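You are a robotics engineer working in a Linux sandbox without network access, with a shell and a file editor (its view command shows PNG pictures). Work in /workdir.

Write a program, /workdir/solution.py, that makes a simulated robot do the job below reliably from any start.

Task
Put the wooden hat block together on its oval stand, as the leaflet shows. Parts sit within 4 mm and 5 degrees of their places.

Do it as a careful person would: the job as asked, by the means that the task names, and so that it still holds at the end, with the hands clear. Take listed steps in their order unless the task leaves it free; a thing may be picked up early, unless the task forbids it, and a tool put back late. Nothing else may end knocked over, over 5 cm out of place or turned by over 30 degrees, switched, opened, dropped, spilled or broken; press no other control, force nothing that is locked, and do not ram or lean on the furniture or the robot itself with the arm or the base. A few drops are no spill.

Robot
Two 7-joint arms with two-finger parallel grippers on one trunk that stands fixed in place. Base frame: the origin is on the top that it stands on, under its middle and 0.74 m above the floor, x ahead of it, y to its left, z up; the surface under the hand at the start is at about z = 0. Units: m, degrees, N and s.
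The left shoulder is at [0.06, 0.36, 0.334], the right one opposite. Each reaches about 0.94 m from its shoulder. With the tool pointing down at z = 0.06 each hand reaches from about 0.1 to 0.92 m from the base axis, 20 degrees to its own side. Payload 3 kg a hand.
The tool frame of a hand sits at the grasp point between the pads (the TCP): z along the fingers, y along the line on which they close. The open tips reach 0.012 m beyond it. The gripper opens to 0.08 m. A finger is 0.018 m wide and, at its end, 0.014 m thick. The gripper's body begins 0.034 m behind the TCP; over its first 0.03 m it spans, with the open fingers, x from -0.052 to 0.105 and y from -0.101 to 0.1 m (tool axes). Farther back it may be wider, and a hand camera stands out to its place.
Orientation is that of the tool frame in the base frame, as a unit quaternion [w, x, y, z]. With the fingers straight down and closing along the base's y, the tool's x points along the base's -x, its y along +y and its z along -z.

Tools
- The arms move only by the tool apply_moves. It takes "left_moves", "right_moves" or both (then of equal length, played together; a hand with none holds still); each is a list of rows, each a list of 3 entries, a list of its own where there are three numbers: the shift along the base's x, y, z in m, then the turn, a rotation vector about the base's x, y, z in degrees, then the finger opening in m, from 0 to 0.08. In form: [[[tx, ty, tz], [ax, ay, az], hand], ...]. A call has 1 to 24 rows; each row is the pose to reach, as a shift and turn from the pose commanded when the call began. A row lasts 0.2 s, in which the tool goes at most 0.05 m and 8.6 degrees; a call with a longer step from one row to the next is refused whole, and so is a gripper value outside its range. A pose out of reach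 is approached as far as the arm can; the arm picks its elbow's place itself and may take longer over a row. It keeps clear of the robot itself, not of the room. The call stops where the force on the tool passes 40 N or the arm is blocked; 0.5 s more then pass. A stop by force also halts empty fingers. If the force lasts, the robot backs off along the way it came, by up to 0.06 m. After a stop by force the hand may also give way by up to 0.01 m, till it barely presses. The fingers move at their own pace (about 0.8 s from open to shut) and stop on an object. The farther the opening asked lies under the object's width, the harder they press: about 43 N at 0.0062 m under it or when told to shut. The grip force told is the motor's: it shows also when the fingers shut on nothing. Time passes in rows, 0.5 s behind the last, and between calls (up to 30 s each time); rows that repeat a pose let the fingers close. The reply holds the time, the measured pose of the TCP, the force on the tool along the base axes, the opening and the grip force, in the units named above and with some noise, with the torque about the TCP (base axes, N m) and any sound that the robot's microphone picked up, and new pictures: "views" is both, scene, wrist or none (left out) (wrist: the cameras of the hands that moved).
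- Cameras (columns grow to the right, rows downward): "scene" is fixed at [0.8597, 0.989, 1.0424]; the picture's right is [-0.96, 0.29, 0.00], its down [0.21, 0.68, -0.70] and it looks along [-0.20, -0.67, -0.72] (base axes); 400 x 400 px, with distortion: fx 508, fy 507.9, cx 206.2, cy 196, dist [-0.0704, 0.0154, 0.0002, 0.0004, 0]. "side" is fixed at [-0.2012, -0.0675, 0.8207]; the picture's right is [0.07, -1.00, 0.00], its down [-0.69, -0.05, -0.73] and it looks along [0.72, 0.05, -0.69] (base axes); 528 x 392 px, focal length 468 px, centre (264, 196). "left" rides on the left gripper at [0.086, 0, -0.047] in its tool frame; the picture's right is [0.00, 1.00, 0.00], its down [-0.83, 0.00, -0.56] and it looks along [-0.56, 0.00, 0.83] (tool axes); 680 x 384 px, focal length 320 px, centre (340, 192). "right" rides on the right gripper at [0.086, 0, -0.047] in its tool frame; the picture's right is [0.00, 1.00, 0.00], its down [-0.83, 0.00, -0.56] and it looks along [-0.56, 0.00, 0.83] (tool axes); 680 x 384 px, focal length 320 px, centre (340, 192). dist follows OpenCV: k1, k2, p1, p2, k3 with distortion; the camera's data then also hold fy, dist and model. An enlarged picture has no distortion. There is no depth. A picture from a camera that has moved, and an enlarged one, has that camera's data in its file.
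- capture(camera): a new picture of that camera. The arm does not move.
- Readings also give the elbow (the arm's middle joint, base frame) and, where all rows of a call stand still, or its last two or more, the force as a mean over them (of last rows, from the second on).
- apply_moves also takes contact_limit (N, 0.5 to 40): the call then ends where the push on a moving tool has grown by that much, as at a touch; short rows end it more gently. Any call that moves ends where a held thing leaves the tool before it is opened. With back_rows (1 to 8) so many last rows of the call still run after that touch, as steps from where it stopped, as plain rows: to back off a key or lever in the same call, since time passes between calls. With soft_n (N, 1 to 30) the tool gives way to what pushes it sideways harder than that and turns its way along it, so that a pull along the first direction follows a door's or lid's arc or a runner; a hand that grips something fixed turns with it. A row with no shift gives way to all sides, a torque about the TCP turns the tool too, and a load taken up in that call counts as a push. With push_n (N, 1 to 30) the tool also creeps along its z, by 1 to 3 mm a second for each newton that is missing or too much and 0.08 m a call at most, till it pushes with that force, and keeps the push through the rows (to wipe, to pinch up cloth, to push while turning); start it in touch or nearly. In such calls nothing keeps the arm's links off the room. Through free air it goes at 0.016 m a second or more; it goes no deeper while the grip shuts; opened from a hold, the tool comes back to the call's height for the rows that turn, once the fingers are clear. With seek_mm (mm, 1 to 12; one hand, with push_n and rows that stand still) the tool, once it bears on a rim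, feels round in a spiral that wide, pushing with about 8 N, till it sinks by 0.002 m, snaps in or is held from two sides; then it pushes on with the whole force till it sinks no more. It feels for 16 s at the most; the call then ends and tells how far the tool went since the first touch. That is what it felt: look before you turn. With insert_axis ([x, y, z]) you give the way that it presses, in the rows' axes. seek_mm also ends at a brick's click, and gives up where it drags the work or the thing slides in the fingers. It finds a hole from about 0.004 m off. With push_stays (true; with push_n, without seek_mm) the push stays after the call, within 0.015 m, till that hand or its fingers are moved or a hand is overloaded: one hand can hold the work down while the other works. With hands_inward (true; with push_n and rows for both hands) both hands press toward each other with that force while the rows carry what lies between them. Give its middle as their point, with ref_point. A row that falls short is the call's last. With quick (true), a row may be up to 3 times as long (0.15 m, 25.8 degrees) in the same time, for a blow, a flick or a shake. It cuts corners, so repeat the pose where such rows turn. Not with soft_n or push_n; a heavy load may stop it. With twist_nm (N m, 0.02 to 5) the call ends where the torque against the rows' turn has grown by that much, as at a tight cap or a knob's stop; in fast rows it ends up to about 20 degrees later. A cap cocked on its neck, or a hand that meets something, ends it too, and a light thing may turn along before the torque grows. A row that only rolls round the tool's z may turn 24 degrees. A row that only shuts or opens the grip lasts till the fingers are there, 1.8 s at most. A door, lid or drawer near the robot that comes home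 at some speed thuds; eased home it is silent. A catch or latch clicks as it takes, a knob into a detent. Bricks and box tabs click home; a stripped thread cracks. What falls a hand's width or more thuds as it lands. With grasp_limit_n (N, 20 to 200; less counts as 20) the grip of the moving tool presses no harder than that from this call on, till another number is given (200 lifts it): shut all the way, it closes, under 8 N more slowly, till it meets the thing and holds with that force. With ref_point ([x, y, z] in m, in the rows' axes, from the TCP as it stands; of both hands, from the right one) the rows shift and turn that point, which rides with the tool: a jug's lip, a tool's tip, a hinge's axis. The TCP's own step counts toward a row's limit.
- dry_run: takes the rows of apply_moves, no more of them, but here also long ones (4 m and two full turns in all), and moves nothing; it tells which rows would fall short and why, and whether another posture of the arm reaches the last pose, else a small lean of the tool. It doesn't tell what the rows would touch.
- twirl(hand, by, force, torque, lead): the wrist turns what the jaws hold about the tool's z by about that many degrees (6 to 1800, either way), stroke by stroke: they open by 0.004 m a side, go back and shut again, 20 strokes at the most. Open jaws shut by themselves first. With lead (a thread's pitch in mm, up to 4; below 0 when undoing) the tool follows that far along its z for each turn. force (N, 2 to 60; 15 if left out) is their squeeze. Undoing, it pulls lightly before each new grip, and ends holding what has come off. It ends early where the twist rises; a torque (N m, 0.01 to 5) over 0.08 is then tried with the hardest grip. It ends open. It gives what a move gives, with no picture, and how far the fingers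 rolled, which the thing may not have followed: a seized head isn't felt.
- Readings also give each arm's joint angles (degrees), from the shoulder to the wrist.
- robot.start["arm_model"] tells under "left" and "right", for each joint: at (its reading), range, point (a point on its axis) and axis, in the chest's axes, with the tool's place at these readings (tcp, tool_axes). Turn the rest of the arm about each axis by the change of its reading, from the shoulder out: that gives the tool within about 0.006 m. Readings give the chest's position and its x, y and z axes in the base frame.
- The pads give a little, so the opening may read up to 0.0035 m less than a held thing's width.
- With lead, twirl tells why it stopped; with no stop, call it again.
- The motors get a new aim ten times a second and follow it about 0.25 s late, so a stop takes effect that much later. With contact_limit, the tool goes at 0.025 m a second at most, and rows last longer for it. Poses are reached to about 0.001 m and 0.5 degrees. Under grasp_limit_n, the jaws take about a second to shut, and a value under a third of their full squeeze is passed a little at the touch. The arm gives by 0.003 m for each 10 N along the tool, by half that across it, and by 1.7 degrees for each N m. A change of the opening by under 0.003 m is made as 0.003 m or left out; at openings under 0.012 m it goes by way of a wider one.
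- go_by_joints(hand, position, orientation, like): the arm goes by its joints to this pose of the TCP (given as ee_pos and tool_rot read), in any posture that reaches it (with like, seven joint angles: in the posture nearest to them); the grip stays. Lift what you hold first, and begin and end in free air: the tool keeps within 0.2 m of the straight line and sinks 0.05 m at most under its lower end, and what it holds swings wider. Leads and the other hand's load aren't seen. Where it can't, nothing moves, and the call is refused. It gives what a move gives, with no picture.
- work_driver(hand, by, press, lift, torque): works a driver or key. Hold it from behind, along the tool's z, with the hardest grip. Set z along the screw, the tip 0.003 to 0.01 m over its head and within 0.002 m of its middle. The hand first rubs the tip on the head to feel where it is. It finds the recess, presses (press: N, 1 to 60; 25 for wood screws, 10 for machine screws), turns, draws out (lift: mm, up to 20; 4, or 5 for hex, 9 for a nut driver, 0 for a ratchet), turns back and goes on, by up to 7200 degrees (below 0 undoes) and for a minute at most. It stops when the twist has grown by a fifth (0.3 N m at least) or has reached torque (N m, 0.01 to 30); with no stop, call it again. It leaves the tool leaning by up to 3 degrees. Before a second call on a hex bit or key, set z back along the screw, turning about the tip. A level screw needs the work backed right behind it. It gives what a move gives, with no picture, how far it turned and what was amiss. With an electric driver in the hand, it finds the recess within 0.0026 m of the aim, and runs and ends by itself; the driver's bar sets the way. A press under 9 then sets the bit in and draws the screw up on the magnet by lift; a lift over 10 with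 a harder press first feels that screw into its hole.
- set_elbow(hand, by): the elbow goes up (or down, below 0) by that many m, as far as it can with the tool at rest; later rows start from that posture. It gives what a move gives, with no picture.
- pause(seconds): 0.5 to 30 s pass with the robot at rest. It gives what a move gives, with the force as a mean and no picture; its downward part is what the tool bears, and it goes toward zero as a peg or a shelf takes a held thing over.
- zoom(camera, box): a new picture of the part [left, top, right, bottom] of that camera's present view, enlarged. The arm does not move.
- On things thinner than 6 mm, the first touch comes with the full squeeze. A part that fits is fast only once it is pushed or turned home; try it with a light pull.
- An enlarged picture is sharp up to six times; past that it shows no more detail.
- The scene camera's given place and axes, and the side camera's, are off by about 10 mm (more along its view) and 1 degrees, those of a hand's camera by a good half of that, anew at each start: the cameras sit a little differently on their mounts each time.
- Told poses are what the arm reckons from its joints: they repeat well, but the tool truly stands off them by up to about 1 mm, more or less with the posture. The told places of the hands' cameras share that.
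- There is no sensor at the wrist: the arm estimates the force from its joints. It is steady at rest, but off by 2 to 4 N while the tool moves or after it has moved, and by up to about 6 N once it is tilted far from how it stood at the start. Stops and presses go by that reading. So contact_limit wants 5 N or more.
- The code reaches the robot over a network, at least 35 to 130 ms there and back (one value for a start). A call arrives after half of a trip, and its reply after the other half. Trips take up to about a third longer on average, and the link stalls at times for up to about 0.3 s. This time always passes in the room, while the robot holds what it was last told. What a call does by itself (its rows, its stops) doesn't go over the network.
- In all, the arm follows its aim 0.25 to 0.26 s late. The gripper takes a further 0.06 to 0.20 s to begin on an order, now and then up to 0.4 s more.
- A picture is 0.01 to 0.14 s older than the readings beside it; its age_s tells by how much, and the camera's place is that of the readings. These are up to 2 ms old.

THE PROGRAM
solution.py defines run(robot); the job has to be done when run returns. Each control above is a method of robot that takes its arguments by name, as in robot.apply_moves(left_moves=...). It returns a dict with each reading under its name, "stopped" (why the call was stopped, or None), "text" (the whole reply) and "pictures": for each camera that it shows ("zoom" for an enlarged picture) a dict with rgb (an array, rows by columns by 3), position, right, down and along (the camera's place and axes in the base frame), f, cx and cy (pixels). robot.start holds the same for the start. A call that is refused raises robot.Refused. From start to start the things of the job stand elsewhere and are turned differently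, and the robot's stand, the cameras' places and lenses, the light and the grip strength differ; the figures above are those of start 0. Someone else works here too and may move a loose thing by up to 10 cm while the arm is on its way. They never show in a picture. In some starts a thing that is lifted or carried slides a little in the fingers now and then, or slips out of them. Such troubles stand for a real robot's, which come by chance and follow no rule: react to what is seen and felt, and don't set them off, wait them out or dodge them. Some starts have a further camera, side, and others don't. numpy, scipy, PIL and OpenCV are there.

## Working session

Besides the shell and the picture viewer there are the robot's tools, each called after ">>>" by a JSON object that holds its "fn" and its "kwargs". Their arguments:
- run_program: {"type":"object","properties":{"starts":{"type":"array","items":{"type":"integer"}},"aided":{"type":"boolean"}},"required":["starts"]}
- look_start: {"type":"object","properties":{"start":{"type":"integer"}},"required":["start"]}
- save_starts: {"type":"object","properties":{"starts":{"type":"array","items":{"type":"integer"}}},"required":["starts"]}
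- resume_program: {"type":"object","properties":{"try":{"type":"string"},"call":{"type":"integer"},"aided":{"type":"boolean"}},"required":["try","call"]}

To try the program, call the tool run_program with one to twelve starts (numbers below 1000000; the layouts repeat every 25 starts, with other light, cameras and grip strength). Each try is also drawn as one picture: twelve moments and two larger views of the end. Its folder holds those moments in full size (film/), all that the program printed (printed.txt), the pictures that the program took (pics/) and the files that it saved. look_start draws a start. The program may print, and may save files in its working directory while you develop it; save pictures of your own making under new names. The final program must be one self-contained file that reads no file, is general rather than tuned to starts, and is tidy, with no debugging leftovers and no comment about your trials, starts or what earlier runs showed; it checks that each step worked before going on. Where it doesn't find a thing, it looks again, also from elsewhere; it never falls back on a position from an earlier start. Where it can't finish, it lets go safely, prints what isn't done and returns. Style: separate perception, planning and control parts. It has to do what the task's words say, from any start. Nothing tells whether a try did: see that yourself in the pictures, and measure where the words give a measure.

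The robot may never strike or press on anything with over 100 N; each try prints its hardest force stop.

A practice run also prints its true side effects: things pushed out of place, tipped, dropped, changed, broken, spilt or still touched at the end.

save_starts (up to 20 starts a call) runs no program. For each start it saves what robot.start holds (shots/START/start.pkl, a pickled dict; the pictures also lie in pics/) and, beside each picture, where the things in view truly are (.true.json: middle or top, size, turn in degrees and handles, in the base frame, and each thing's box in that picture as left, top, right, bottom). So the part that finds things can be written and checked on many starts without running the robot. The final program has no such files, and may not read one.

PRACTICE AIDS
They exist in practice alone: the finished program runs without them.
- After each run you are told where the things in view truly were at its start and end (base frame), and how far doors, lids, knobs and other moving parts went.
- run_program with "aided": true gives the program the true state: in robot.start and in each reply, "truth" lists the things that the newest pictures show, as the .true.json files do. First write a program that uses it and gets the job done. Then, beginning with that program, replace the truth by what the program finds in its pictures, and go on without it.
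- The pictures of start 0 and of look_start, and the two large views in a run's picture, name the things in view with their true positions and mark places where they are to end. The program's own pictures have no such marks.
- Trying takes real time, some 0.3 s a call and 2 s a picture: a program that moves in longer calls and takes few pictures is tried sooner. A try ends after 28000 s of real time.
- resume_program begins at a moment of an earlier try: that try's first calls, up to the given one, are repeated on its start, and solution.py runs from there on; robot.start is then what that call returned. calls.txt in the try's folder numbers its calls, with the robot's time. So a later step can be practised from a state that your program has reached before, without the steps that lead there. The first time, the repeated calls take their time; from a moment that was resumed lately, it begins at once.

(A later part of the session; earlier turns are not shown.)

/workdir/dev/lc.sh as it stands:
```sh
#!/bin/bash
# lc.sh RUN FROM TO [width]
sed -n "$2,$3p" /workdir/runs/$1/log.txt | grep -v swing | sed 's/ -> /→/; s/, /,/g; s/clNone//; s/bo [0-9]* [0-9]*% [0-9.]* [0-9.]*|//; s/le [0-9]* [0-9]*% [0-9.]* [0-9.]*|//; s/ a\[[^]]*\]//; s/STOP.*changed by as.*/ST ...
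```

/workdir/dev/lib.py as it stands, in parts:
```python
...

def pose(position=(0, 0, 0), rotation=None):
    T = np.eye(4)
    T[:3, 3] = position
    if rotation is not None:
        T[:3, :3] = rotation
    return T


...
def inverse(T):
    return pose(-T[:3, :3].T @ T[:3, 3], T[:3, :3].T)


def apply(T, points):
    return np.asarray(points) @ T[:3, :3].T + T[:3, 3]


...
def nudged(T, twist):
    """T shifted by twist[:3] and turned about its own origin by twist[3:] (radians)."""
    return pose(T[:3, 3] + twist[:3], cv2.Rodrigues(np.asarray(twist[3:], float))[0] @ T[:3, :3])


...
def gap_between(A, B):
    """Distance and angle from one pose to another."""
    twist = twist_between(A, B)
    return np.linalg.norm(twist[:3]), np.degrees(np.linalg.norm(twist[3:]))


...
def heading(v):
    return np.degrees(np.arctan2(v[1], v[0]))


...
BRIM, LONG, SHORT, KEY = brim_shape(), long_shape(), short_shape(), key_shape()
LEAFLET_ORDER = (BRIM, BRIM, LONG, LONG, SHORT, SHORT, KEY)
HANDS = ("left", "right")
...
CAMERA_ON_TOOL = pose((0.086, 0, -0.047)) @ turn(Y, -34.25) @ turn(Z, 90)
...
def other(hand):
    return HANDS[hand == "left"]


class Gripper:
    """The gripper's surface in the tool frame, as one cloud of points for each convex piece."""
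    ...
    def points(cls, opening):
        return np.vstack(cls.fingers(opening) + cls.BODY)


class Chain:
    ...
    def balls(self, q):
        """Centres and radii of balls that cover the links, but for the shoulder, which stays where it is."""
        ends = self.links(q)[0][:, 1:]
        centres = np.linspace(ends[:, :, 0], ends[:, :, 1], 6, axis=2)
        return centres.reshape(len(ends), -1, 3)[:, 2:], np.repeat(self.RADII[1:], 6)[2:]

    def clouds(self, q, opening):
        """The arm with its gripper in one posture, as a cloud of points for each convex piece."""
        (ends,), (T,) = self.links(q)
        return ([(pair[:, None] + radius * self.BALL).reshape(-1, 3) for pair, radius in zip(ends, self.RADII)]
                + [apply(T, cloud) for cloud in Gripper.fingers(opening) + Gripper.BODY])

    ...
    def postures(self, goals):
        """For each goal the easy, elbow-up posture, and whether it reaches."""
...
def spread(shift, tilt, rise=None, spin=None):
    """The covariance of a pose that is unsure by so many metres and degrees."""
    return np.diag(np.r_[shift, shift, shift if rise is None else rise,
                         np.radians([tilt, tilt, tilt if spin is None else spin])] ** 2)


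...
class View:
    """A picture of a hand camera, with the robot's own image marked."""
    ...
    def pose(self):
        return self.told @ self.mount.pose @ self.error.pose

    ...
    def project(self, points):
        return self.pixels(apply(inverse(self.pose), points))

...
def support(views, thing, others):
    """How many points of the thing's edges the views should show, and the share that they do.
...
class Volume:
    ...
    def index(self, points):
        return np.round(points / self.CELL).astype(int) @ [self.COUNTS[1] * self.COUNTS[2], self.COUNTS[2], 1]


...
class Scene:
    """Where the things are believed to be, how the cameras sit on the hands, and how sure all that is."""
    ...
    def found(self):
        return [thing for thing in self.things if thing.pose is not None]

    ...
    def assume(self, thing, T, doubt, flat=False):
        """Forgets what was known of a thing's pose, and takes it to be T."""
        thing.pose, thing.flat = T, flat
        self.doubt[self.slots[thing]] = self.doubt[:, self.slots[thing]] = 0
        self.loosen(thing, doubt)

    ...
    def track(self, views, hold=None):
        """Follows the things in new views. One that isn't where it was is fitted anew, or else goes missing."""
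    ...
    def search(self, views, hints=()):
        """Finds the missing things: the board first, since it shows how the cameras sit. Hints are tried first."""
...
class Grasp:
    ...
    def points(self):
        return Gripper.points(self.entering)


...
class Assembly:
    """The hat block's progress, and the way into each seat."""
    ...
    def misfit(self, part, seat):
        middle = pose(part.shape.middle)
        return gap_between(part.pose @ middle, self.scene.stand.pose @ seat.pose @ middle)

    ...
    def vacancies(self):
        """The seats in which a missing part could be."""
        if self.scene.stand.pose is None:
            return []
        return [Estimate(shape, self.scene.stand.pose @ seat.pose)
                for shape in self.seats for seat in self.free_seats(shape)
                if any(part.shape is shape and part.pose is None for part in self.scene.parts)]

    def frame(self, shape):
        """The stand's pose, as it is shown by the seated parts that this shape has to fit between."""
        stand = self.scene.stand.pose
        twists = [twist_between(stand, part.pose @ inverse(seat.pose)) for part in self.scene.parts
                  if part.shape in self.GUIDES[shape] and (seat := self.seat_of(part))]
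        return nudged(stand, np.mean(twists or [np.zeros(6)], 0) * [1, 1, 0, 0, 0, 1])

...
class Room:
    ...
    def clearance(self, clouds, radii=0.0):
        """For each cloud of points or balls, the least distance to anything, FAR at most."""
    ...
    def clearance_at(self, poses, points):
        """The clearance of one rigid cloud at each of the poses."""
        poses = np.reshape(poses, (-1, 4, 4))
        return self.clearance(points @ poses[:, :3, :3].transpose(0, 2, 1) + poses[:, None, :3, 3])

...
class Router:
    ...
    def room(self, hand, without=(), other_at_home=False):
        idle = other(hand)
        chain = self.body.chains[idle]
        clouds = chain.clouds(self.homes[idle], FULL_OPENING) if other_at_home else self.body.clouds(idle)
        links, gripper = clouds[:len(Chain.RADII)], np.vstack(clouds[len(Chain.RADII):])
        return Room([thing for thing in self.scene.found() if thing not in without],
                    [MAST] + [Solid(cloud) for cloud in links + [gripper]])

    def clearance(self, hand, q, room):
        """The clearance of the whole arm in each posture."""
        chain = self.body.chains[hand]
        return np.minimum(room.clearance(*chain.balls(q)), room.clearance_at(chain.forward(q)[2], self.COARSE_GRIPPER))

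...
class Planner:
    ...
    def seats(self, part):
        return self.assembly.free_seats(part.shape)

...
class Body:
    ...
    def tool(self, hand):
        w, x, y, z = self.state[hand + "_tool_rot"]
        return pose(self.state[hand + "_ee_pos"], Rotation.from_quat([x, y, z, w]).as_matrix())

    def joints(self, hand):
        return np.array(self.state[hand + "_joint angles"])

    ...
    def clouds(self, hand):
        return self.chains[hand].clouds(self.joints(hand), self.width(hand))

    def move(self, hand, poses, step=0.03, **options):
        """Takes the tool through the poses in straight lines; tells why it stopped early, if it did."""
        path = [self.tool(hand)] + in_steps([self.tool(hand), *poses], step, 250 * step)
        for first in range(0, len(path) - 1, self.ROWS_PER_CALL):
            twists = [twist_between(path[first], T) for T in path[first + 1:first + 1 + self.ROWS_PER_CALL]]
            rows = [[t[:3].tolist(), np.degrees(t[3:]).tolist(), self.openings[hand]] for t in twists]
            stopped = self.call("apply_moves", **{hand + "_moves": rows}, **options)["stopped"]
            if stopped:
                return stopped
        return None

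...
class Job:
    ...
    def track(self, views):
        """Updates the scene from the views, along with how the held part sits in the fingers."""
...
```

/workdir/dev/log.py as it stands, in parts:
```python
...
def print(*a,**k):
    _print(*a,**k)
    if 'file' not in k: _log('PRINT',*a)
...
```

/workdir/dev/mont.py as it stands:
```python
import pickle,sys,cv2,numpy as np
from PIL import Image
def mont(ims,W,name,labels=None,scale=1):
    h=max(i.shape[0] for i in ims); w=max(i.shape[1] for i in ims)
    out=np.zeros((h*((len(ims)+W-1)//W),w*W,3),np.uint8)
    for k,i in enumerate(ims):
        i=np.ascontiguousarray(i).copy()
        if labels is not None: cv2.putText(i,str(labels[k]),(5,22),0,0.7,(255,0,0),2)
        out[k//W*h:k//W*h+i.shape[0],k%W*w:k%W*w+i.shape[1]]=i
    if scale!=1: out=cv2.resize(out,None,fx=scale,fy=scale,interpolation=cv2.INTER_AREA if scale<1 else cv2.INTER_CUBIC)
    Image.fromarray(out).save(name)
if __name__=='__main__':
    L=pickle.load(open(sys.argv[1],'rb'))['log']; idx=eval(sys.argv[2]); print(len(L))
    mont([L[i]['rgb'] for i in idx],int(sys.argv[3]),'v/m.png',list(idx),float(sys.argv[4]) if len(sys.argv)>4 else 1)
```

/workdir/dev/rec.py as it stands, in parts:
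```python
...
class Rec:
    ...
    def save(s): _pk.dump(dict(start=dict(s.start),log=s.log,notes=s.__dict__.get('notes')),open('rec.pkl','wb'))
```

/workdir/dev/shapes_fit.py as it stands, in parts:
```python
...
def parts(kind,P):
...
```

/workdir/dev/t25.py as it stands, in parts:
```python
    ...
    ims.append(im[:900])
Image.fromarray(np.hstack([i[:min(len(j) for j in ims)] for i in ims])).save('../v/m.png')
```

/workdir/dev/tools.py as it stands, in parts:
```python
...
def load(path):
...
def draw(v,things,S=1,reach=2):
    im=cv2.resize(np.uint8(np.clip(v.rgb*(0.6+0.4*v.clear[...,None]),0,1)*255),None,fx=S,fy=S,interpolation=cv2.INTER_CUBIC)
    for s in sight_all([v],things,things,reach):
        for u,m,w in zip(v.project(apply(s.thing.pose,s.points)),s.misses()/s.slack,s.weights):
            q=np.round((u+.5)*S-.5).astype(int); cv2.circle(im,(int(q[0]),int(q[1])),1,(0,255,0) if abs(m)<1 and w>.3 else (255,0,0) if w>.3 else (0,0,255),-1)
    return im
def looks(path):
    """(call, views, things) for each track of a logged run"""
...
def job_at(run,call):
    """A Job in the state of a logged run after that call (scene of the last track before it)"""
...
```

```bash
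cd /workdir/dev; export OMP_NUM_THREADS=1 OPENBLAS_NUM_THREADS=1; cat > t30.py <<'E'
from tools import *
from PIL import Image
import sys
job=job_at('040_start44',10**6); sc=job.scene; body=job.body; A=job.assembly
D=pickle.load(open('../runs/040_start44/rec.pkl','rb'))
notes=[n for n in D['notes'] if sum(p is not None for p in n[2])==10]
def view(name,hand):
    j=json.load(open(f'../runs/039_start44/pics/{name}.json')); j['rgb']=np.array(Image.open(f'../runs/039_start44/pics/{name}.png').convert('RGB'))
    T=pose(j['position'],Rotation.from_matrix(np.c_[j['right'],j['down'],j['along']]).as_matrix())@inverse(CAMERA_ON_TOOL)
    q=body.chains[hand].postures(T)[0][0]
    cl=body.chains[hand].clouds(q,.08)+body.chains[other(hand)].clouds(job.router.homes[other(hand)],.08)
    return View(j,sc.mounts[hand],cl)
def rep(tag,vs):
    o=tag+' '
    for p in sc.parts[:6]:
        if p.pose is None: o+='LOST|'; continue
        seat=min(A.seats[p.shape],key=lambda s:A.misfit(p,s)[0]); d,a=A.misfit(p,seat); c,s=support(vs,p,sc.found())
        o+=f'{p.shape.name[:2]} {d*1e3:.1f} {a:.1f} {c} {s:.2f}|'
    print(o,flush=True)
base=[t.pose for t in sc.things]; mb=[m.pose for m in sc.mounts.values()]
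rng=np.random.default_rng(0)
for trial in range(6):
    for t,T in zip(sc.things,base):
        if t in sc.parts[:6]:
            t.pose=T; seat=min(A.seats[t.shape],key=lambda s:A.misfit(t,s)[0]); T=base[2]@seat.pose
            T=nudged(T,rng.normal(size=6)*[.0007,.0007,0,0,0,.005]*(trial>0))
        sc.assume(t,T,spread(.001,.03,rise=.0003,spin=.5),True)
    for m,T in zip(sc.mounts.values(),mb): sc.assume(m,T,spread(.0005,.08))
    sc.parts[6].pose=None
    vs=[view(f'{n}_left','left') for n in (269,271,273,275)]
    rep('before',vs); sc.track(vs); rep('track ',vs); sc.search(vs,A.vacancies()); rep('search',vs)
    for n in (278,280):
        v=[view(f'{n}_right','right')]; sc.track(v); rep(f'{n}   ',v)
    print()
Image.fromarray(np.vstack([np.hstack([draw(v,sc.found()) for v in vs[i:i+2]]) for i in (0,2)])).save('../v/m.png')
E
python t30.py
```

```text
before br 0.0 0.0 477 0.61|br 0.0 0.0 240 0.50|lo 0.0 0.0 213 0.31|lo 0.0 0.0 177 0.41|sh 0.0 0.0 135 0.17|sh 0.0 0.0 136 0.36|
track  br 1.0 0.1 485 0.67|br 1.9 0.2 242 0.65|lo 2.4 0.1 209 0.69|lo 2.7 0.4 157 0.69|sh 2.6 0.2 145 0.45|sh 1.3 0.0 140 0.47|
search br 1.0 0.1 486 0.67|br 1.8 0.2 238 0.66|lo 2.3 0.1 209 0.69|lo 2.8 0.5 151 0.69|sh 2.5 0.2 144 0.45|sh 1.3 0.1 139 0.47|
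278    br 0.8 0.1 47 0.93|br 1.7 0.1 127 0.79|lo 2.0 0.1 150 0.71|lo 3.1 0.1 122 0.76|sh 2.2 0.3 83 0.39|sh 1.4 0.3 86 0.58|
280    br 0.9 0.1 44 0.98|br 1.7 0.1 145 0.79|lo 2.0 0.2 118 0.62|lo 3.0 0.2 156 0.72|sh 2.0 0.4 127 0.37|sh 1.5 1.8 64 0.59|

before br 0.5 0.4 456 0.61|br 1.1 0.6 228 0.47|lo 1.6 0.2 206 0.52|lo 0.9 0.2 176 0.30|sh 0.9 0.1 147 0.24|sh 1.4 0.2 129 0.26|
track  br 0.9 0.3 486 0.67|br 2.2 0.2 243 0.66|lo 2.3 0.4 209 0.68|lo 2.8 0.4 156 0.68|sh 2.6 0.2 144 0.47|sh 1.3 0.2 142 0.47|
search br 0.9 0.3 487 0.66|br 2.0 0.1 240 0.68|lo 2.3 0.3 209 0.68|lo 2.9 0.4 152 0.69|sh 2.6 0.2 146 0.46|sh 1.3 0.3 141 0.46|
278    br 0.7 0.1 47 0.93|br 1.9 0.1 127 0.81|lo 1.9 0.0 150 0.71|lo 3.1 0.1 120 0.76|sh 2.2 0.3 83 0.39|sh 1.4 0.5 85 0.59|
280    br 0.7 0.1 45 0.96|br 2.0 0.2 146 0.79|lo 2.0 0.0 118 0.62|lo 3.3 0.0 156 0.72|sh 2.3 0.2 128 0.38|sh 1.3 2.1 64 0.60|

before br 0.8 0.3 444 0.65|br 1.4 0.3 237 0.43|lo 1.0 0.5 225 0.20|lo 1.1 0.3 175 0.34|sh 0.4 0.3 134 0.20|sh 0.8 0.2 129 0.45|
track  br 1.0 0.2 484 0.67|br 1.8 0.3 240 0.65|lo 2.3 0.4 208 0.69|lo 2.8 0.3 156 0.69|sh 2.6 0.0 143 0.46|sh 1.3 0.2 142 0.46|
search br 1.0 0.2 486 0.66|br 1.7 0.3 239 0.66|lo 2.3 0.3 209 0.69|lo 2.9 0.3 152 0.69|sh 2.5 0.0 144 0.45|sh 1.3 0.2 139 0.47|
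278    br 0.7 0.1 48 0.94|br 1.5 0.4 127 0.80|lo 1.9 0.0 150 0.71|lo 3.1 0.0 122 0.76|sh 2.2 0.1 83 0.38|sh 1.4 0.4 85 0.59|
280    br 0.7 0.1 45 0.96|br 1.6 0.4 141 0.76|lo 1.9 0.1 118 0.62|lo 3.4 0.1 155 0.72|sh 2.3 0.1 128 0.37|sh 1.3 0.7 63 0.54|

before br 1.6 0.1 453 0.55|br 0.7 0.3 238 0.53|lo 0.8 0.2 208 0.40|lo 1.0 0.1 174 0.28|sh 1.0 0.3 140 0.13|sh 1.9 0.1 131 0.21|
track  br 0.7 0.4 488 0.66|br 2.2 0.1 241 0.66|lo 2.4 0.2 208 0.69|lo 2.9 0.4 153 0.69|sh 2.7 0.1 143 0.46|sh 1.3 0.1 141 0.46|
search br 0.8 0.3 487 0.67|br 2.0 0.0 238 0.67|lo 2.4 0.2 208 0.68|lo 2.9 0.4 152 0.69|sh 2.6 0.0 143 0.45|sh 1.2 0.2 140 0.46|
278    br 0.7 0.2 48 0.93|br 1.9 0.1 127 0.81|lo 2.0 0.1 151 0.71|lo 3.1 0.1 120 0.76|sh 2.2 0.1 83 0.39|sh 1.4 0.4 86 0.58|
280    br 0.7 0.1 44 0.96|br 2.0 0.2 146 0.78|lo 2.1 0.1 118 0.62|lo 3.3 0.0 156 0.72|sh 2.3 0.1 128 0.38|sh 1.3 2.1 64 0.59|

before br 0.3 0.3 481 0.64|br 0.2 0.4 234 0.49|lo 0.2 0.1 212 0.35|lo 0.4 0.4 176 0.40|sh 1.3 0.1 120 0.10|sh 0.4 0.1 136 0.38|
track  br 1.0 0.2 486 0.67|br 1.8 0.3 240 0.65|lo 2.4 0.1 209 0.69|lo 2.6 0.7 154 0.67|sh 2.6 0.1 144 0.45|sh 1.3 0.0 141 0.46|
search br 0.9 0.2 486 0.66|br 1.8 0.3 241 0.66|lo 2.3 0.1 209 0.69|lo 2.6 0.7 152 0.67|sh 2.5 0.1 144 0.45|sh 1.3 0.1 139 0.46|
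278    br 0.7 0.1 47 0.94|br 1.5 0.4 127 0.80|lo 2.0 0.1 150 0.71|lo 2.9 0.2 121 0.75|sh 2.2 0.2 83 0.38|sh 1.4 0.3 86 0.58|
280    br 0.7 0.1 45 0.96|br 1.6 0.4 141 0.76|lo 2.0 0.0 118 0.63|lo 3.3 0.0 155 0.72|sh 2.4 0.1 127 0.37|sh 1.3 0.6 63 0.52|

before br 0.7 0.1 457 0.62|br 1.0 0.4 231 0.45|lo 0.8 0.2 209 0.45|lo 0.5 0.2 175 0.34|sh 0.7 0.4 142 0.20|sh 1.6 0.2 132 0.22|
track  br 1.0 0.2 483 0.67|br 1.8 0.3 239 0.64|lo 2.4 0.1 209 0.68|lo 2.8 0.3 156 0.69|sh 2.7 0.1 143 0.45|sh 1.2 0.2 141 0.47|
search br 1.0 0.2 485 0.66|br 1.8 0.3 240 0.65|lo 2.3 0.1 209 0.69|lo 2.8 0.4 152 0.69|sh 2.6 0.1 143 0.45|sh 1.2 0.2 139 0.47|
278    br 0.7 0.1 47 0.94|br 1.5 0.4 127 0.81|lo 2.0 0.1 150 0.71|lo 3.2 0.0 122 0.76|sh 2.2 0.1 83 0.38|sh 1.4 0.5 85 0.59|
280    br 0.7 0.1 44 0.98|br 1.6 0.4 141 0.76|lo 2.0 0.0 118 0.63|lo 3.4 0.1 156 0.72|sh 2.3 0.0 128 0.37|sh 1.3 0.7 63 0.53|
```

```bash
cd /workdir/dev; export OMP_NUM_THREADS=1 OPENBLAS_NUM_THREADS=1; sed -i 's/for trial in range(6)/for trial in range(1)/' t30.py; cat >> t30.py <<'E'
print('stand',sc.stand.pose[:3,3]*1e3,heading(sc.stand.pose[:3,0]),'board',sc.board.pose[:3,3]*1e3)
for p in sc.parts[:6]:
    seat=min(A.seats[p.shape],key=lambda s:A.misfit(p,s)[0]); F=p.pose@inverse(seat.pose); print(p.shape.name,apply(p.pose,p.shape.middle)*1e3,'implies',F[:3,3]*1e3,round(heading(F[:3,0]),2))
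ims=[]
for v in vs:
    c=np.int32(v.project(sc.stand.pose[:3,3]+.05*Z)); im=draw(v,sc.found(),S=3); im=np.pad(im,((400,400),(400,400),(0,0)))
    ims.append(im[c[1]*3+400-330:c[1]*3+400+330,c[0]*3+400-330:c[0]*3+400+330])
Image.fromarray(np.vstack([np.hstack(ims[i:i+2]) for i in (0,2)])).save('../v/m.png')
E
python t30.py
```

```text
before br 0.0 0.0 477 0.61|br 0.0 0.0 240 0.50|lo 0.0 0.0 213 0.31|lo 0.0 0.0 177 0.41|sh 0.0 0.0 135 0.17|sh 0.0 0.0 136 0.36|
track  br 1.0 0.1 485 0.67|br 1.9 0.2 242 0.65|lo 2.4 0.1 209 0.69|lo 2.7 0.4 157 0.69|sh 2.6 0.2 145 0.45|sh 1.3 0.0 140 0.47|
search br 1.0 0.1 486 0.67|br 1.8 0.2 238 0.66|lo 2.3 0.1 209 0.69|lo 2.8 0.5 151 0.69|sh 2.5 0.2 144 0.45|sh 1.3 0.1 139 0.47|
278    br 0.8 0.1 47 0.93|br 1.7 0.1 127 0.79|lo 2.0 0.1 150 0.71|lo 3.1 0.1 122 0.76|sh 2.2 0.3 83 0.39|sh 1.4 0.3 86 0.58|
280    br 0.9 0.1 44 0.98|br 1.7 0.1 145 0.79|lo 2.0 0.2 118 0.62|lo 3.0 0.2 156 0.72|sh 2.0 0.4 127 0.37|sh 1.5 1.8 64 0.59|

stand [533.049  71.249  10.87 ] 90.59201618749306 board [533.574  70.315  -2.134]
brim half [533.267 137.532  41.703] implies [533.79   71.206  10.964] 90.45
brim half [534.396   3.446  41.944] implies [533.833  69.718  11.089] 90.48
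long crown piece [584.526  70.675  78.57 ] implies [534.636  70.307  10.914] 90.36
long crown piece [484.489  68.184  78.891] implies [534.375  68.502  11.231] 90.43
short crown piece [534.693   6.645  78.904] implies [534.458  69.538  11.202] 90.22
short crown piece [533.839 134.31   78.626] implies [536.52   71.419  10.974] 92.44
```

View /workdir/v/m.png

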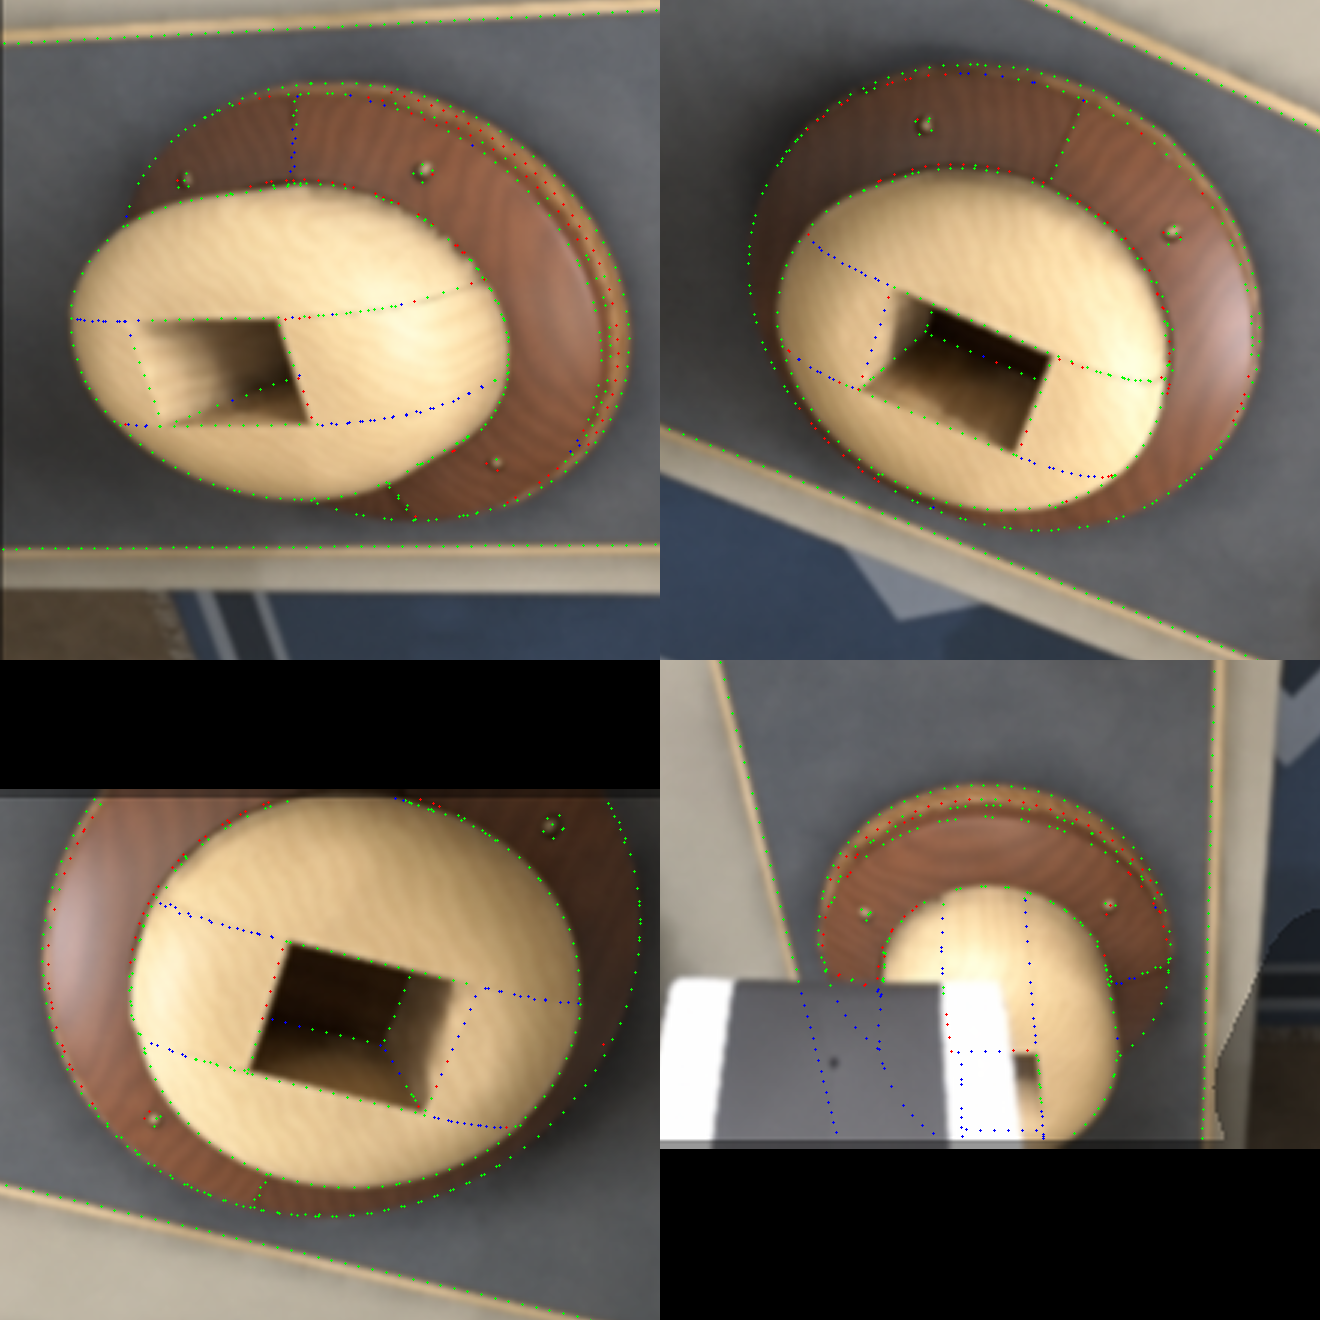

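```bash
cd /workdir/dev; export OMP_NUM_THREADS=1 OPENBLAS_NUM_THREADS=1; ./lc.sh 040_start44 268 291 170; cat > t31.py <<'E'
from tools import *
import sys,re
first=[];later=[]
for f in sorted(sum([glob.glob(f'../runs/{r}_*/rec.pkl') for r in sys.argv[1:]],[])):
    D=pickle.load(open(f,'rb')); sc=Scene(); A=Assembly(sc); state={}; o=[]
    opens=[i+1 for i,(n,kw,r) in enumerate(D['log']) if n=='apply_moves']
    worst=[0,0,0]
    for call,n,poses,mounts,errs in D['notes']:
        for t,T in zip(sc.things,poses): t.pose=T
        if sc.stand.pose is None: continue
        for p in sc.parts:
            if p.pose is None: continue
            seat=min(A.seats[p.shape],key=lambda s:A.misfit(p,s)[0]); d,a=A.misfit(p,seat)
            if d>.012: state.pop(p,None); continue
            F=A.frame(LONG) if p.shape is not BRIM else sc.stand.pose; m=pose(p.shape.middle); d2=gap_between(p.pose@m,F@seat.pose@m)[0]
            (later if p in state else first).append((d*1e3,a,d2*1e3,LEAFLET_ORDER.index(p.shape))); state[p]=1
            worst=np.maximum(worst,[d*1e3,a,d2*1e3])
    print(f.split('/')[2],worst.round(1),end=' | ')
    del D
print()
for name,L in (('first',first),('later',later)):
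    L=np.array(L)
    for k in (0,2,4,6):
        M=L[L[:,3]==k]; print(name,k,len(M),*[np.percentile(M[:,i],[50,90,99,100]).round(1) for i in range(3)])
E
python t31.py 036 037 038 040
```

```text
PLAN left ke at [0.519,0.401,0.04] grasp [0.0,-0.012,0.079] lean 35 seat False [0.592,0.428,0.009] q [-32.0,36.0,3.0,90.0,30.0,104.0,31.0]
  track 1v st 101 72% 0.3 0.0|br 116 65% 0.1 0.0|ke 70 92% 0.8 0.4|
#280 l 5r d[0.2,0.4,-131.5] o80 cl12.0→[572.4,520.6,78.5] F[1.0,1.2,-0.3] w79.9  
  track 1v ke 277 65% 3.4 2.9|
#282 l 3r d[-21.6,-47.7,-30.6] o80 cl12.0→[551.1,472.6,47.5] F[1.3,1.4,-0.1] w79.9  
#283 l 3r d[0.0,0.0,0.0] o0 →[551.0,472.9,47.4] F[2.2,1.7,-0.6] w71.9  
#284 l 2r d[0.0,0.0,12.0] o0 →[551.0,472.4,60.6] F[1.1,0.5,-1.8] w71.9  
  track 1v *ke 177 97% 1.5 0.5|
#286 l 20r d[26.3,-32.6,70.3] o0 →[577.1,440.5,130.2] F[2.0,-0.6,-3.6] w71.9  
#287 l 3r d[4.4,-5.4,5.9] o0 →[581.5,434.2,136.6] F[1.8,1.4,-3.9] w71.9  
  track 2v st 54 67% 0.6 0.0|br 69 60% 0.5 0.0|*ke 324 94% 1.5 0.2|
#291 l 3r d[-0.6,0.5,-33.1] o0 cl12.0→[581.6,435.6,122.8] F[2.1,1.2,-3.7] w71.6 STOP
PRINT Setback: the left hand met something: stopped in row 3 (left hand): the force on the tool changed by as much as was asked; the commanded pose now lies on the row's 
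#292 l 1r d[0.0,0.0,20.0] o0 →[581.1,434.5,142.5] F[2.5,2.1,-4.2] w71.6  
WITHDRAWN
#293 l 3r d[0.0,0.0,-73.1] o0 cl9.0→[581.4,435.2,122.3] F[3.3,2.4,-1.4] w71.6 STOP
#294 l 3r d[0.0,0.0,0.0] o80 →[581.3,435.2,122.2] F[1.9,0.8,-1.8] w79.9  
#295 l 8r d[-29.7,16.6,87.8] o80 →[551.5,451.2,209.8] F[2.6,-0.6,-2.6] w79.9  
PRINT Not done: too many setbacks. Not in place: key piece
wall calls 297
036_start12 [2.9 1.2 2.3] | 036_start16 [  3.  179.7   2.5] | Traceback (most recent call last):
  File "/workdir/dev/t31.py", line 18, in <module>
    print(f.split('/')[2],worst.round(1),end=' | ')
                          ^^^^^^^^^^^
AttributeError: 'list' object has no attribute 'round'. Did you mean: 'count'?
```

```bash
cd /workdir/dev; export OMP_NUM_THREADS=1 OPENBLAS_NUM_THREADS=1; sed -i 's/worst=\[0,0,0\]/worst=np.zeros(3)/; s/if d>.012:/if d>.012 or a>20:/' t31.py; python t31.py 036 037 038 040; python - <<'E'
from tools import *
from PIL import Image
Ls=looks('040_start44'); ims=[]
for call,mk,things in Ls[-5:]:
    vs=mk(); k=[t for t in things if t.shape is KEY]
    print(call,len(vs),[ (t.pose[:3,3].round(3),t.pose[:3,2].round(2)) for t in k])
    for v in vs[:2] if len(vs)<3 else vs[:1]:
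        im=draw(v,things); s=min(680/im.shape[1],384/im.shape[0]); im=cv2.resize(im,None,fx=s,fy=s); c=np.zeros((385,681,3),np.uint8); c[:im.shape[0],:im.shape[1]]=im; ims.append(c)
ims+=[0*ims[0]]*(len(ims)%2)
Image.fromarray(np.vstack([np.hstack(ims[i:i+2]) for i in range(0,len(ims),2)])).save('../v/m.png')
E
```

```text
036_start12 [2.9 1.2 2.3] | 036_start16 [3.  1.1 2.5] | 036_start20 [0. 0. 0.] | 036_start21 [3.3 1.2 2.6] | 036_start22 [2.7 0.9 2.1] | 036_start23 [2.4 1.  2.3] | 036_start24 [2.1 1.4 2.2] | 036_start8 [2.4 0.9 1.9] | 037_start27 [2.7 1.  2. ] | 037_start28 [2.8 1.  2.4] | 037_start29 [2.2 0.8 1.9] | 037_start30 [2.3 1.  2. ] | 037_start31 [2.3 0.7 1.9] | 037_start33 [2.  0.6 1.8] | 037_start45 [2.4 1.4 2.2] | 037_start51 [2.9 1.9 2.7] | 038_start32 [2.4 1.1 2.2] | 038_start34 [3.2 1.  2.6] | 038_start35 [2.6 0.9 1.9] | 038_start36 [2.9 0.9 2.1] | 038_start41 [2.4 0.8 2.4] | 038_start56 [3.3 0.9 2.8] | 038_start58 [2.6 0.9 1.9] | 038_start76 [2.7 2.  2.6] | 040_start44 [3.1 1.1 2.5] | 
first 0 48 [1.1 1.3 1.6 1.6] [0.2 0.5 0.8 0.8] [1.1 1.3 1.6 1.6]
first 2 48 [1.3 1.9 2.3 2.4] [0.2 0.7 0.9 1.1] [1.3 1.6 1.8 1.8]
first 4 48 [1.6 2.1 2.5 2.6] [0.4 0.8 1.2 1.4] [1.4 1.9 2.1 2.2]
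first 6 12 [1.2 1.9 2.2 2.2] [0.2 0.8 0.9 0.9] [0.9 1.2 1.5 1.5]
later 0 2258 [1.2 1.8 2.5 2.8] [0.2 0.5 1.8 2. ] [1.2 1.8 2.5 2.8]
later 2 1514 [1.6 2.3 2.9 3.3] [0.3 0.7 1.2 1.4] [1.4 1.8 2.2 2.5]
later 4 641 [1.8 2.4 3.  3.2] [0.3 0.8 1.1 1.3] [1.5 1.9 2.3 2.4]
later 6 12 [1.3 1.6 2.1 2.2] [0.4 0.8 0.9 0.9] [1.  1.6 1.7 1.7]
277 4 []
279 1 [(array([0.519, 0.401, 0.04 ]), array([ 0.41,  0.91, -0.06]))]
281 1 [(array([0.519, 0.401, 0.037]), array([ 0.41,  0.91, -0.01]))]
285 1 [(array([0.52 , 0.401, 0.049]), array([ 0.4 ,  0.92, -0.  ]))]
290 2 [(array([0.592, 0.428, 0.058]), array([-0.,  0.,  1.]))]
```

View /workdir/v/m.png

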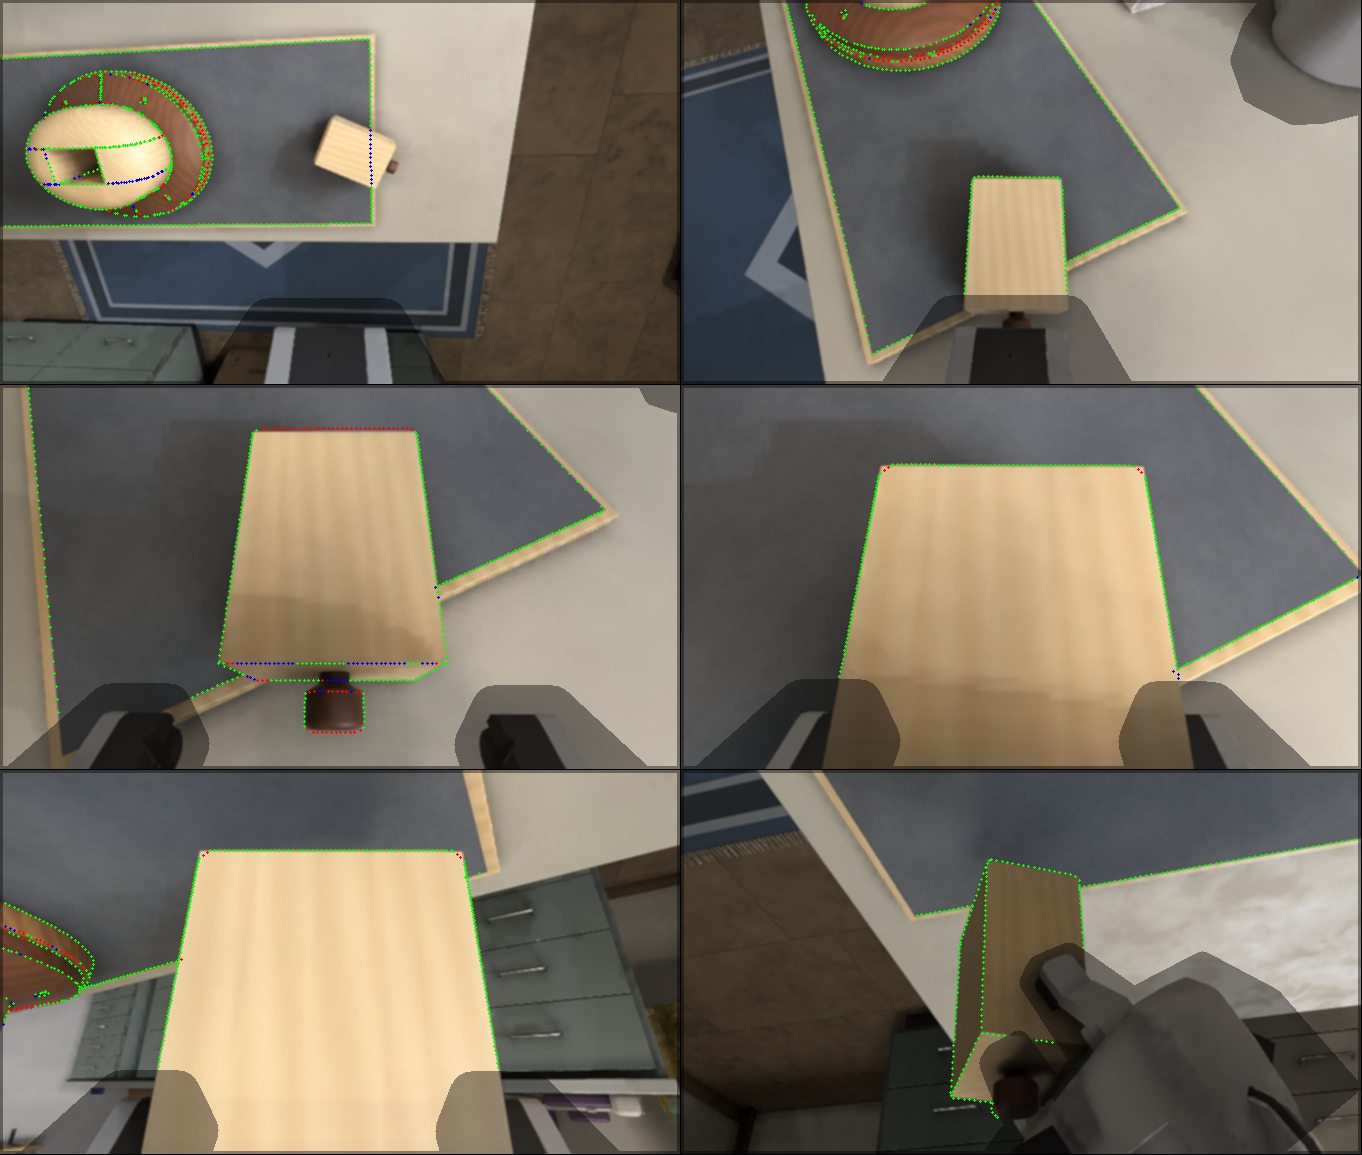

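```bash
cd /workdir/dev; export OMP_NUM_THREADS=1 OPENBLAS_NUM_THREADS=1; python - <<'E'
from tools import *
D=pickle.load(open('../runs/040_start44/rec.pkl','rb'))
for c in (287,288,291,292,293,294,295):
    n,kw,r=D['log'][c-1]; print(c,n,r['left_joint angles'],r['left_torque'],r['left_wrist_force'],r['right_wrist_force'],r['right_ee_pos'],r['left_elbow'],r['right_elbow'])
print(D['log'][290][2]['text'][:700])
job=job_at('040_start44',291); b=job.body
print(b.tool('left'))
L=b.chains['left']; cen,rad=L.balls(b.joints('left')); room=job.router.room('left',(job.hold.part,))
print(np.array([room.clearance(cen[:,[i]],rad[i])[0] for i in range(len(rad))]))
print(room.clearance_at(b.tool('left'),Gripper.points(.072)))
E
ls ../runs/040_start44/film
```

```text
287 apply_moves [-47.4, 17.3, 42.0, 137.5, 81.2, 9.6, -117.8] [0.18, -0.02, 0.06] [1.8, 1.4, -3.9] [0.3, 1.4, -0.3] [0.3997, -0.5198, 0.42] [0.2039, 0.4352, 0.618] [-0.0349, -0.315, 0.6431]
288 go_by_joints [-47.2, 17.3, 41.9, 137.5, 80.8, 9.6, -117.4] [0.24, -0.04, 0.11] [1.8, 0.4, -4.0] [0.3, 0.9, -0.2] [0.5411, 0.237, 0.2899] [0.2039, 0.4352, 0.618] [0.2179, -0.1829, 0.558]
291 apply_moves [-47.2, 20.1, 41.8, 136.4, 83.3, 7.9, -121.9] [0.2, -0.03, 0.07] [2.1, 1.2, -3.7] [-0.4, 1.4, 0.1] [0.5409, 0.2372, 0.2897] [0.2129, 0.4448, 0.6098] [0.2179, -0.1829, 0.558]
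292 apply_moves [-46.8, 15.8, 41.4, 138.2, 79.1, 10.3, -115.8] [0.12, 0.04, -0.06] [2.5, 2.1, -4.2] [-0.2, 0.4, 0.4] [0.5411, 0.2372, 0.2897] [0.199, 0.429, 0.6209] [0.2179, -0.1829, 0.558]
293 apply_moves [-46.9, 20.1, 41.6, 136.4, 83.6, 8.0, -122.1] [0.11, -0.04, 0.06] [3.3, 2.4, -1.4] [-0.1, 0.8, 0.4] [0.541, 0.2371, 0.2897] [0.214, 0.4441, 0.6099] [0.2179, -0.1829, 0.558]
294 apply_moves [-46.9, 20.1, 41.6, 136.4, 83.7, 8.0, -122.3] [0.17, -0.14, 0.11] [1.9, 0.8, -1.8] [-0.2, 0.5, 0.1] [0.541, 0.2371, 0.2897] [0.214, 0.4441, 0.6099] [0.2179, -0.1829, 0.558]
295 apply_moves [-49.7, -2.1, 39.3, 145.3, 70.8, 23.7, -103.9] [0.25, -0.11, 0.07] [2.6, -0.6, -2.6] [-0.2, 0.4, 0.4] [0.541, 0.2371, 0.2897] [0.1341, 0.3659, 0.6519] [0.2179, -0.1829, 0.558]
time_s: 554.9
left_ee_pos: [0.5816, 0.4356, 0.1228]
left_tool_rot: [0.288, 0.249, 0.922, -0.072]
left_wrist_force: [2.1, 1.2, -3.7]
left_torque: [0.2, -0.03, 0.07]
left_width: 0.0716
left_finger_force: 41.5
left_joint angles: [-47.2, 20.1, 41.8, 136.4, 83.3, 7.9, -121.9]
left_elbow: [0.2129, 0.4448, 0.6098]
right_ee_pos: [0.5409, 0.2372, 0.2897]
right_tool_rot: [0.143, -0.599, 0.78, 0.108]
right_wrist_force: [-0.4, 1.4, 0.1]
right_torque: [-0.1, -0.05, -0.05]
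right_width: 0.0594
right_finger_force: 0.2
right_joint angles: [46.9, 32.1, 3.7, 85.1, 9.5, 44.4, -31.0]
right_elbow: [0.2179, -0.1829, 0.558]
left joints allow a turn about the tool's z of: [220.0, -240.0]
chest position: [0.0001, -0.
[[-0.71   0.501  0.495  0.582]
 [ 0.418  0.866 -0.276  0.436]
 [-0.567  0.011 -0.824  0.123]
 [ 0.     0.     0.     1.   ]]
[0.04 0.04 0.04 0.04 0.04 0.04 0.04 0.04 0.04 0.04 0.04 0.04 0.04 0.04 0.04 0.04 0.04 0.04 0.04 0.04 0.04 0.04 0.04 0.04 0.04 0.04 0.04 0.04]
[0.04]
00_0s.png
01_30s.png
02_71s.png
03_89s.png
04_123s.png
05_154s.png
06_197s.png
07_254s.png
08_319s.png
09_375s.png
10_469s.png
11_567s.png
```

```bash
cd /workdir/dev; export OMP_NUM_THREADS=1 OPENBLAS_NUM_THREADS=1; python - <<'E'
from tools import *
for f in sorted(sum([glob.glob(f'../runs/{r}_*/rec.pkl') for r in ('033','034','035','036','037','038','040')],[])):
    D=pickle.load(open(f,'rb')); o=[]
    for i,(n,kw,r) in enumerate(D['log']):
        for h in HANDS:
            if 'refused' not in r and n in('apply_moves','go_by_joints') and (h+'_moves' in kw or kw.get('hand')==h) and r[h+'_joint angles'][5]<22: o.append((r[h+'_joint angles'][5],i+1,h[0],r[h+'_joint angles'][6],bool(r['stopped'])))
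    if o: print(f.split('/')[2],len(o),sorted(o)[:3])
print(D['start']['arm_model']['left']['range'])
job=job_at('040_start44',291); b=job.body; L=b.chains['left']; q=b.joints('left')
cen,rad=L.balls(q); P=apply(b.tool('left'),Gripper.points(.072)); G=Gripper.points(.072)
d=np.linalg.norm(P[:,None]-cen[0][None],axis=2)-rad
for k in range(4,16): print(k,rad[k],d[:,k].min().round(3),G[d[:,k].argmin()])
E
```

```text
035_start1 9 [(8.9, 46, 'r', -168.9, False), (9.0, 45, 'r', -168.9, False), (10.5, 47, 'r', -168.9, False)]
035_start12 3 [(18.8, 105, 'l', -94.5, False), (18.8, 106, 'l', -94.5, False), (20.7, 107, 'l', -94.4, False)]
035_start16 10 [(5.0, 210, 'l', -131.8, True), (5.0, 211, 'l', -132.0, False), (5.8, 206, 'l', -127.6, False)]
035_start18 3 [(19.6, 104, 'l', 87.7, False), (20.3, 103, 'l', 88.1, False), (21.5, 105, 'l', 87.6, False)]
035_start19 12 [(-4.3, 189, 'l', -104.6, False), (-3.4, 188, 'l', -104.1, True), (-1.5, 184, 'l', -102.7, False)]
035_start8 10 [(13.7, 51, 'r', 34.4, False), (13.8, 50, 'r', 34.4, False), (15.7, 52, 'r', 34.6, False)]
036_start12 9 [(13.6, 190, 'l', -73.2, False), (15.7, 186, 'l', -4.0, False), (15.7, 187, 'l', -4.2, False)]
036_start16 12 [(14.0, 236, 'l', -140.9, True), (14.0, 237, 'l', -141.0, False), (14.5, 232, 'l', -136.1, False)]
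036_start21 16 [(7.9, 210, 'l', -137.2, False), (11.1, 217, 'l', -153.4, False), (11.4, 214, 'l', -154.5, False)]
036_start22 15 [(10.2, 45, 'r', 6.9, False), (10.2, 46, 'r', 6.9, False), (11.8, 47, 'r', 6.9, False)]
036_start23 17 [(8.1, 65, 'r', -149.2, False), (8.4, 66, 'r', -149.7, False), (9.7, 67, 'r', -149.7, False)]
036_start24 25 [(8.0, 45, 'r', 0.3, False), (8.0, 46, 'r', 0.3, False), (9.7, 26, 'r', -161.0, False)]
036_start8 7 [(13.5, 51, 'r', 35.0, False), (13.6, 50, 'r', 35.0, False), (15.0, 52, 'r', 34.9, False)]
037_start27 4 [(20.9, 50, 'r', -8.8, False), (20.9, 51, 'r', -9.1, False), (20.9, 102, 'l', -86.8, False)]
037_start28 31 [(6.3, 93, 'r', -2.5, False), (6.3, 94, 'r', -2.5, False), (6.3, 97, 'r', -2.3, True)]
037_start29 13 [(12.2, 25, 'r', -158.9, False), (12.2, 26, 'r', -158.7, False), (13.3, 50, 'r', -19.0, False)]
037_start30 8 [(2.9, 55, 'r', -136.9, False), (13.7, 25, 'r', -165.8, False), (13.7, 26, 'r', -165.8, False)]
037_start31 11 [(13.3, 54, 'r', -83.8, False), (13.4, 50, 'r', -18.9, False), (13.5, 51, 'r', -18.7, False)]
037_start33 26 [(13.3, 68, 'r', -144.7, False), (13.3, 69, 'r', -144.7, False), (14.7, 70, 'r', -144.8, False)]
037_start45 12 [(9.1, 46, 'r', -9.8, False), (9.6, 47, 'r', -9.1, False), (11.4, 48, 'r', -9.4, False)]
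037_start51 16 [(8.1, 46, 'r', -166.5, False), (8.1, 47, 'r', -166.5, False), (9.9, 48, 'r', -165.9, False)]
038_start32 6 [(18.6, 51, 'r', -15.4, False), (18.7, 50, 'r', -15.4, False), (20.1, 52, 'r', -15.6, False)]
038_start34 16 [(14.7, 190, 'l', -139.9, False), (14.9, 185, 'l', -137.1, False), (15.1, 189, 'l', -140.9, True)]
038_start35 4 [(9.6, 50, 'r', -140.0, False), (9.9, 51, 'r', -139.4, False), (11.4, 52, 'r', -139.5, False)]
038_start36 11 [(8.0, 43, 'r', -15.9, False), (8.5, 44, 'r', -16.2, False), (10.1, 45, 'r', -16.0, False)]
038_start41 12 [(14.6, 210, 'l', -140.6, True), (14.6, 211, 'l', -140.4, False), (15.5, 206, 'l', -136.8, False)]
038_start56 8 [(13.1, 46, 'r', -19.9, False), (13.1, 47, 'r', -19.8, False), (13.1, 50, 'r', -84.6, False)]
038_start58 9 [(13.7, 51, 'r', 34.3, False), (13.8, 50, 'r', 34.3, False), (15.3, 52, 'r', 34.1, False)]
038_start76 14 [(8.4, 61, 'r', -168.0, False), (8.6, 60, 'r', -168.0, False), (9.9, 40, 'r', -161.5, False)]
040_start44 16 [(7.9, 291, 'l', -121.9, True), (8.0, 293, 'l', -122.1, True), (8.0, 294, 'l', -122.3, False)]
[[-164.0, 164.0], [-99.0, 99.0], [-164.0, 164.0], [6.0, 174.0], [-164.0, 164.0], [-33.0, 179.0], [-209.0, 119.0]]
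4 0.08 0.439 [-0.032 -0.103 -0.1  ]
5 0.08 0.356 [-0.032 -0.103 -0.1  ]
6 0.08 0.273 [-0.032 -0.103 -0.1  ]
7 0.08 0.191 [-0.032 -0.103 -0.1  ]
8 0.08 0.109 [-0.028 -0.092 -0.1  ]
9 0.08 0.029 [-0.025 -0.08  -0.1  ]
10 0.055 0.181 [-0.023 -0.046 -0.1  ]
11 0.055 0.159 [-0.023 -0.046 -0.1  ]
12 0.055 0.138 [-0.023 -0.046 -0.1  ]
13 0.055 0.117 [-0.023 -0.046 -0.1  ]
14 0.055 0.095 [-0.032 -0.044 -0.095]
15 0.055 0.074 [-0.032 -0.044 -0.095]
```

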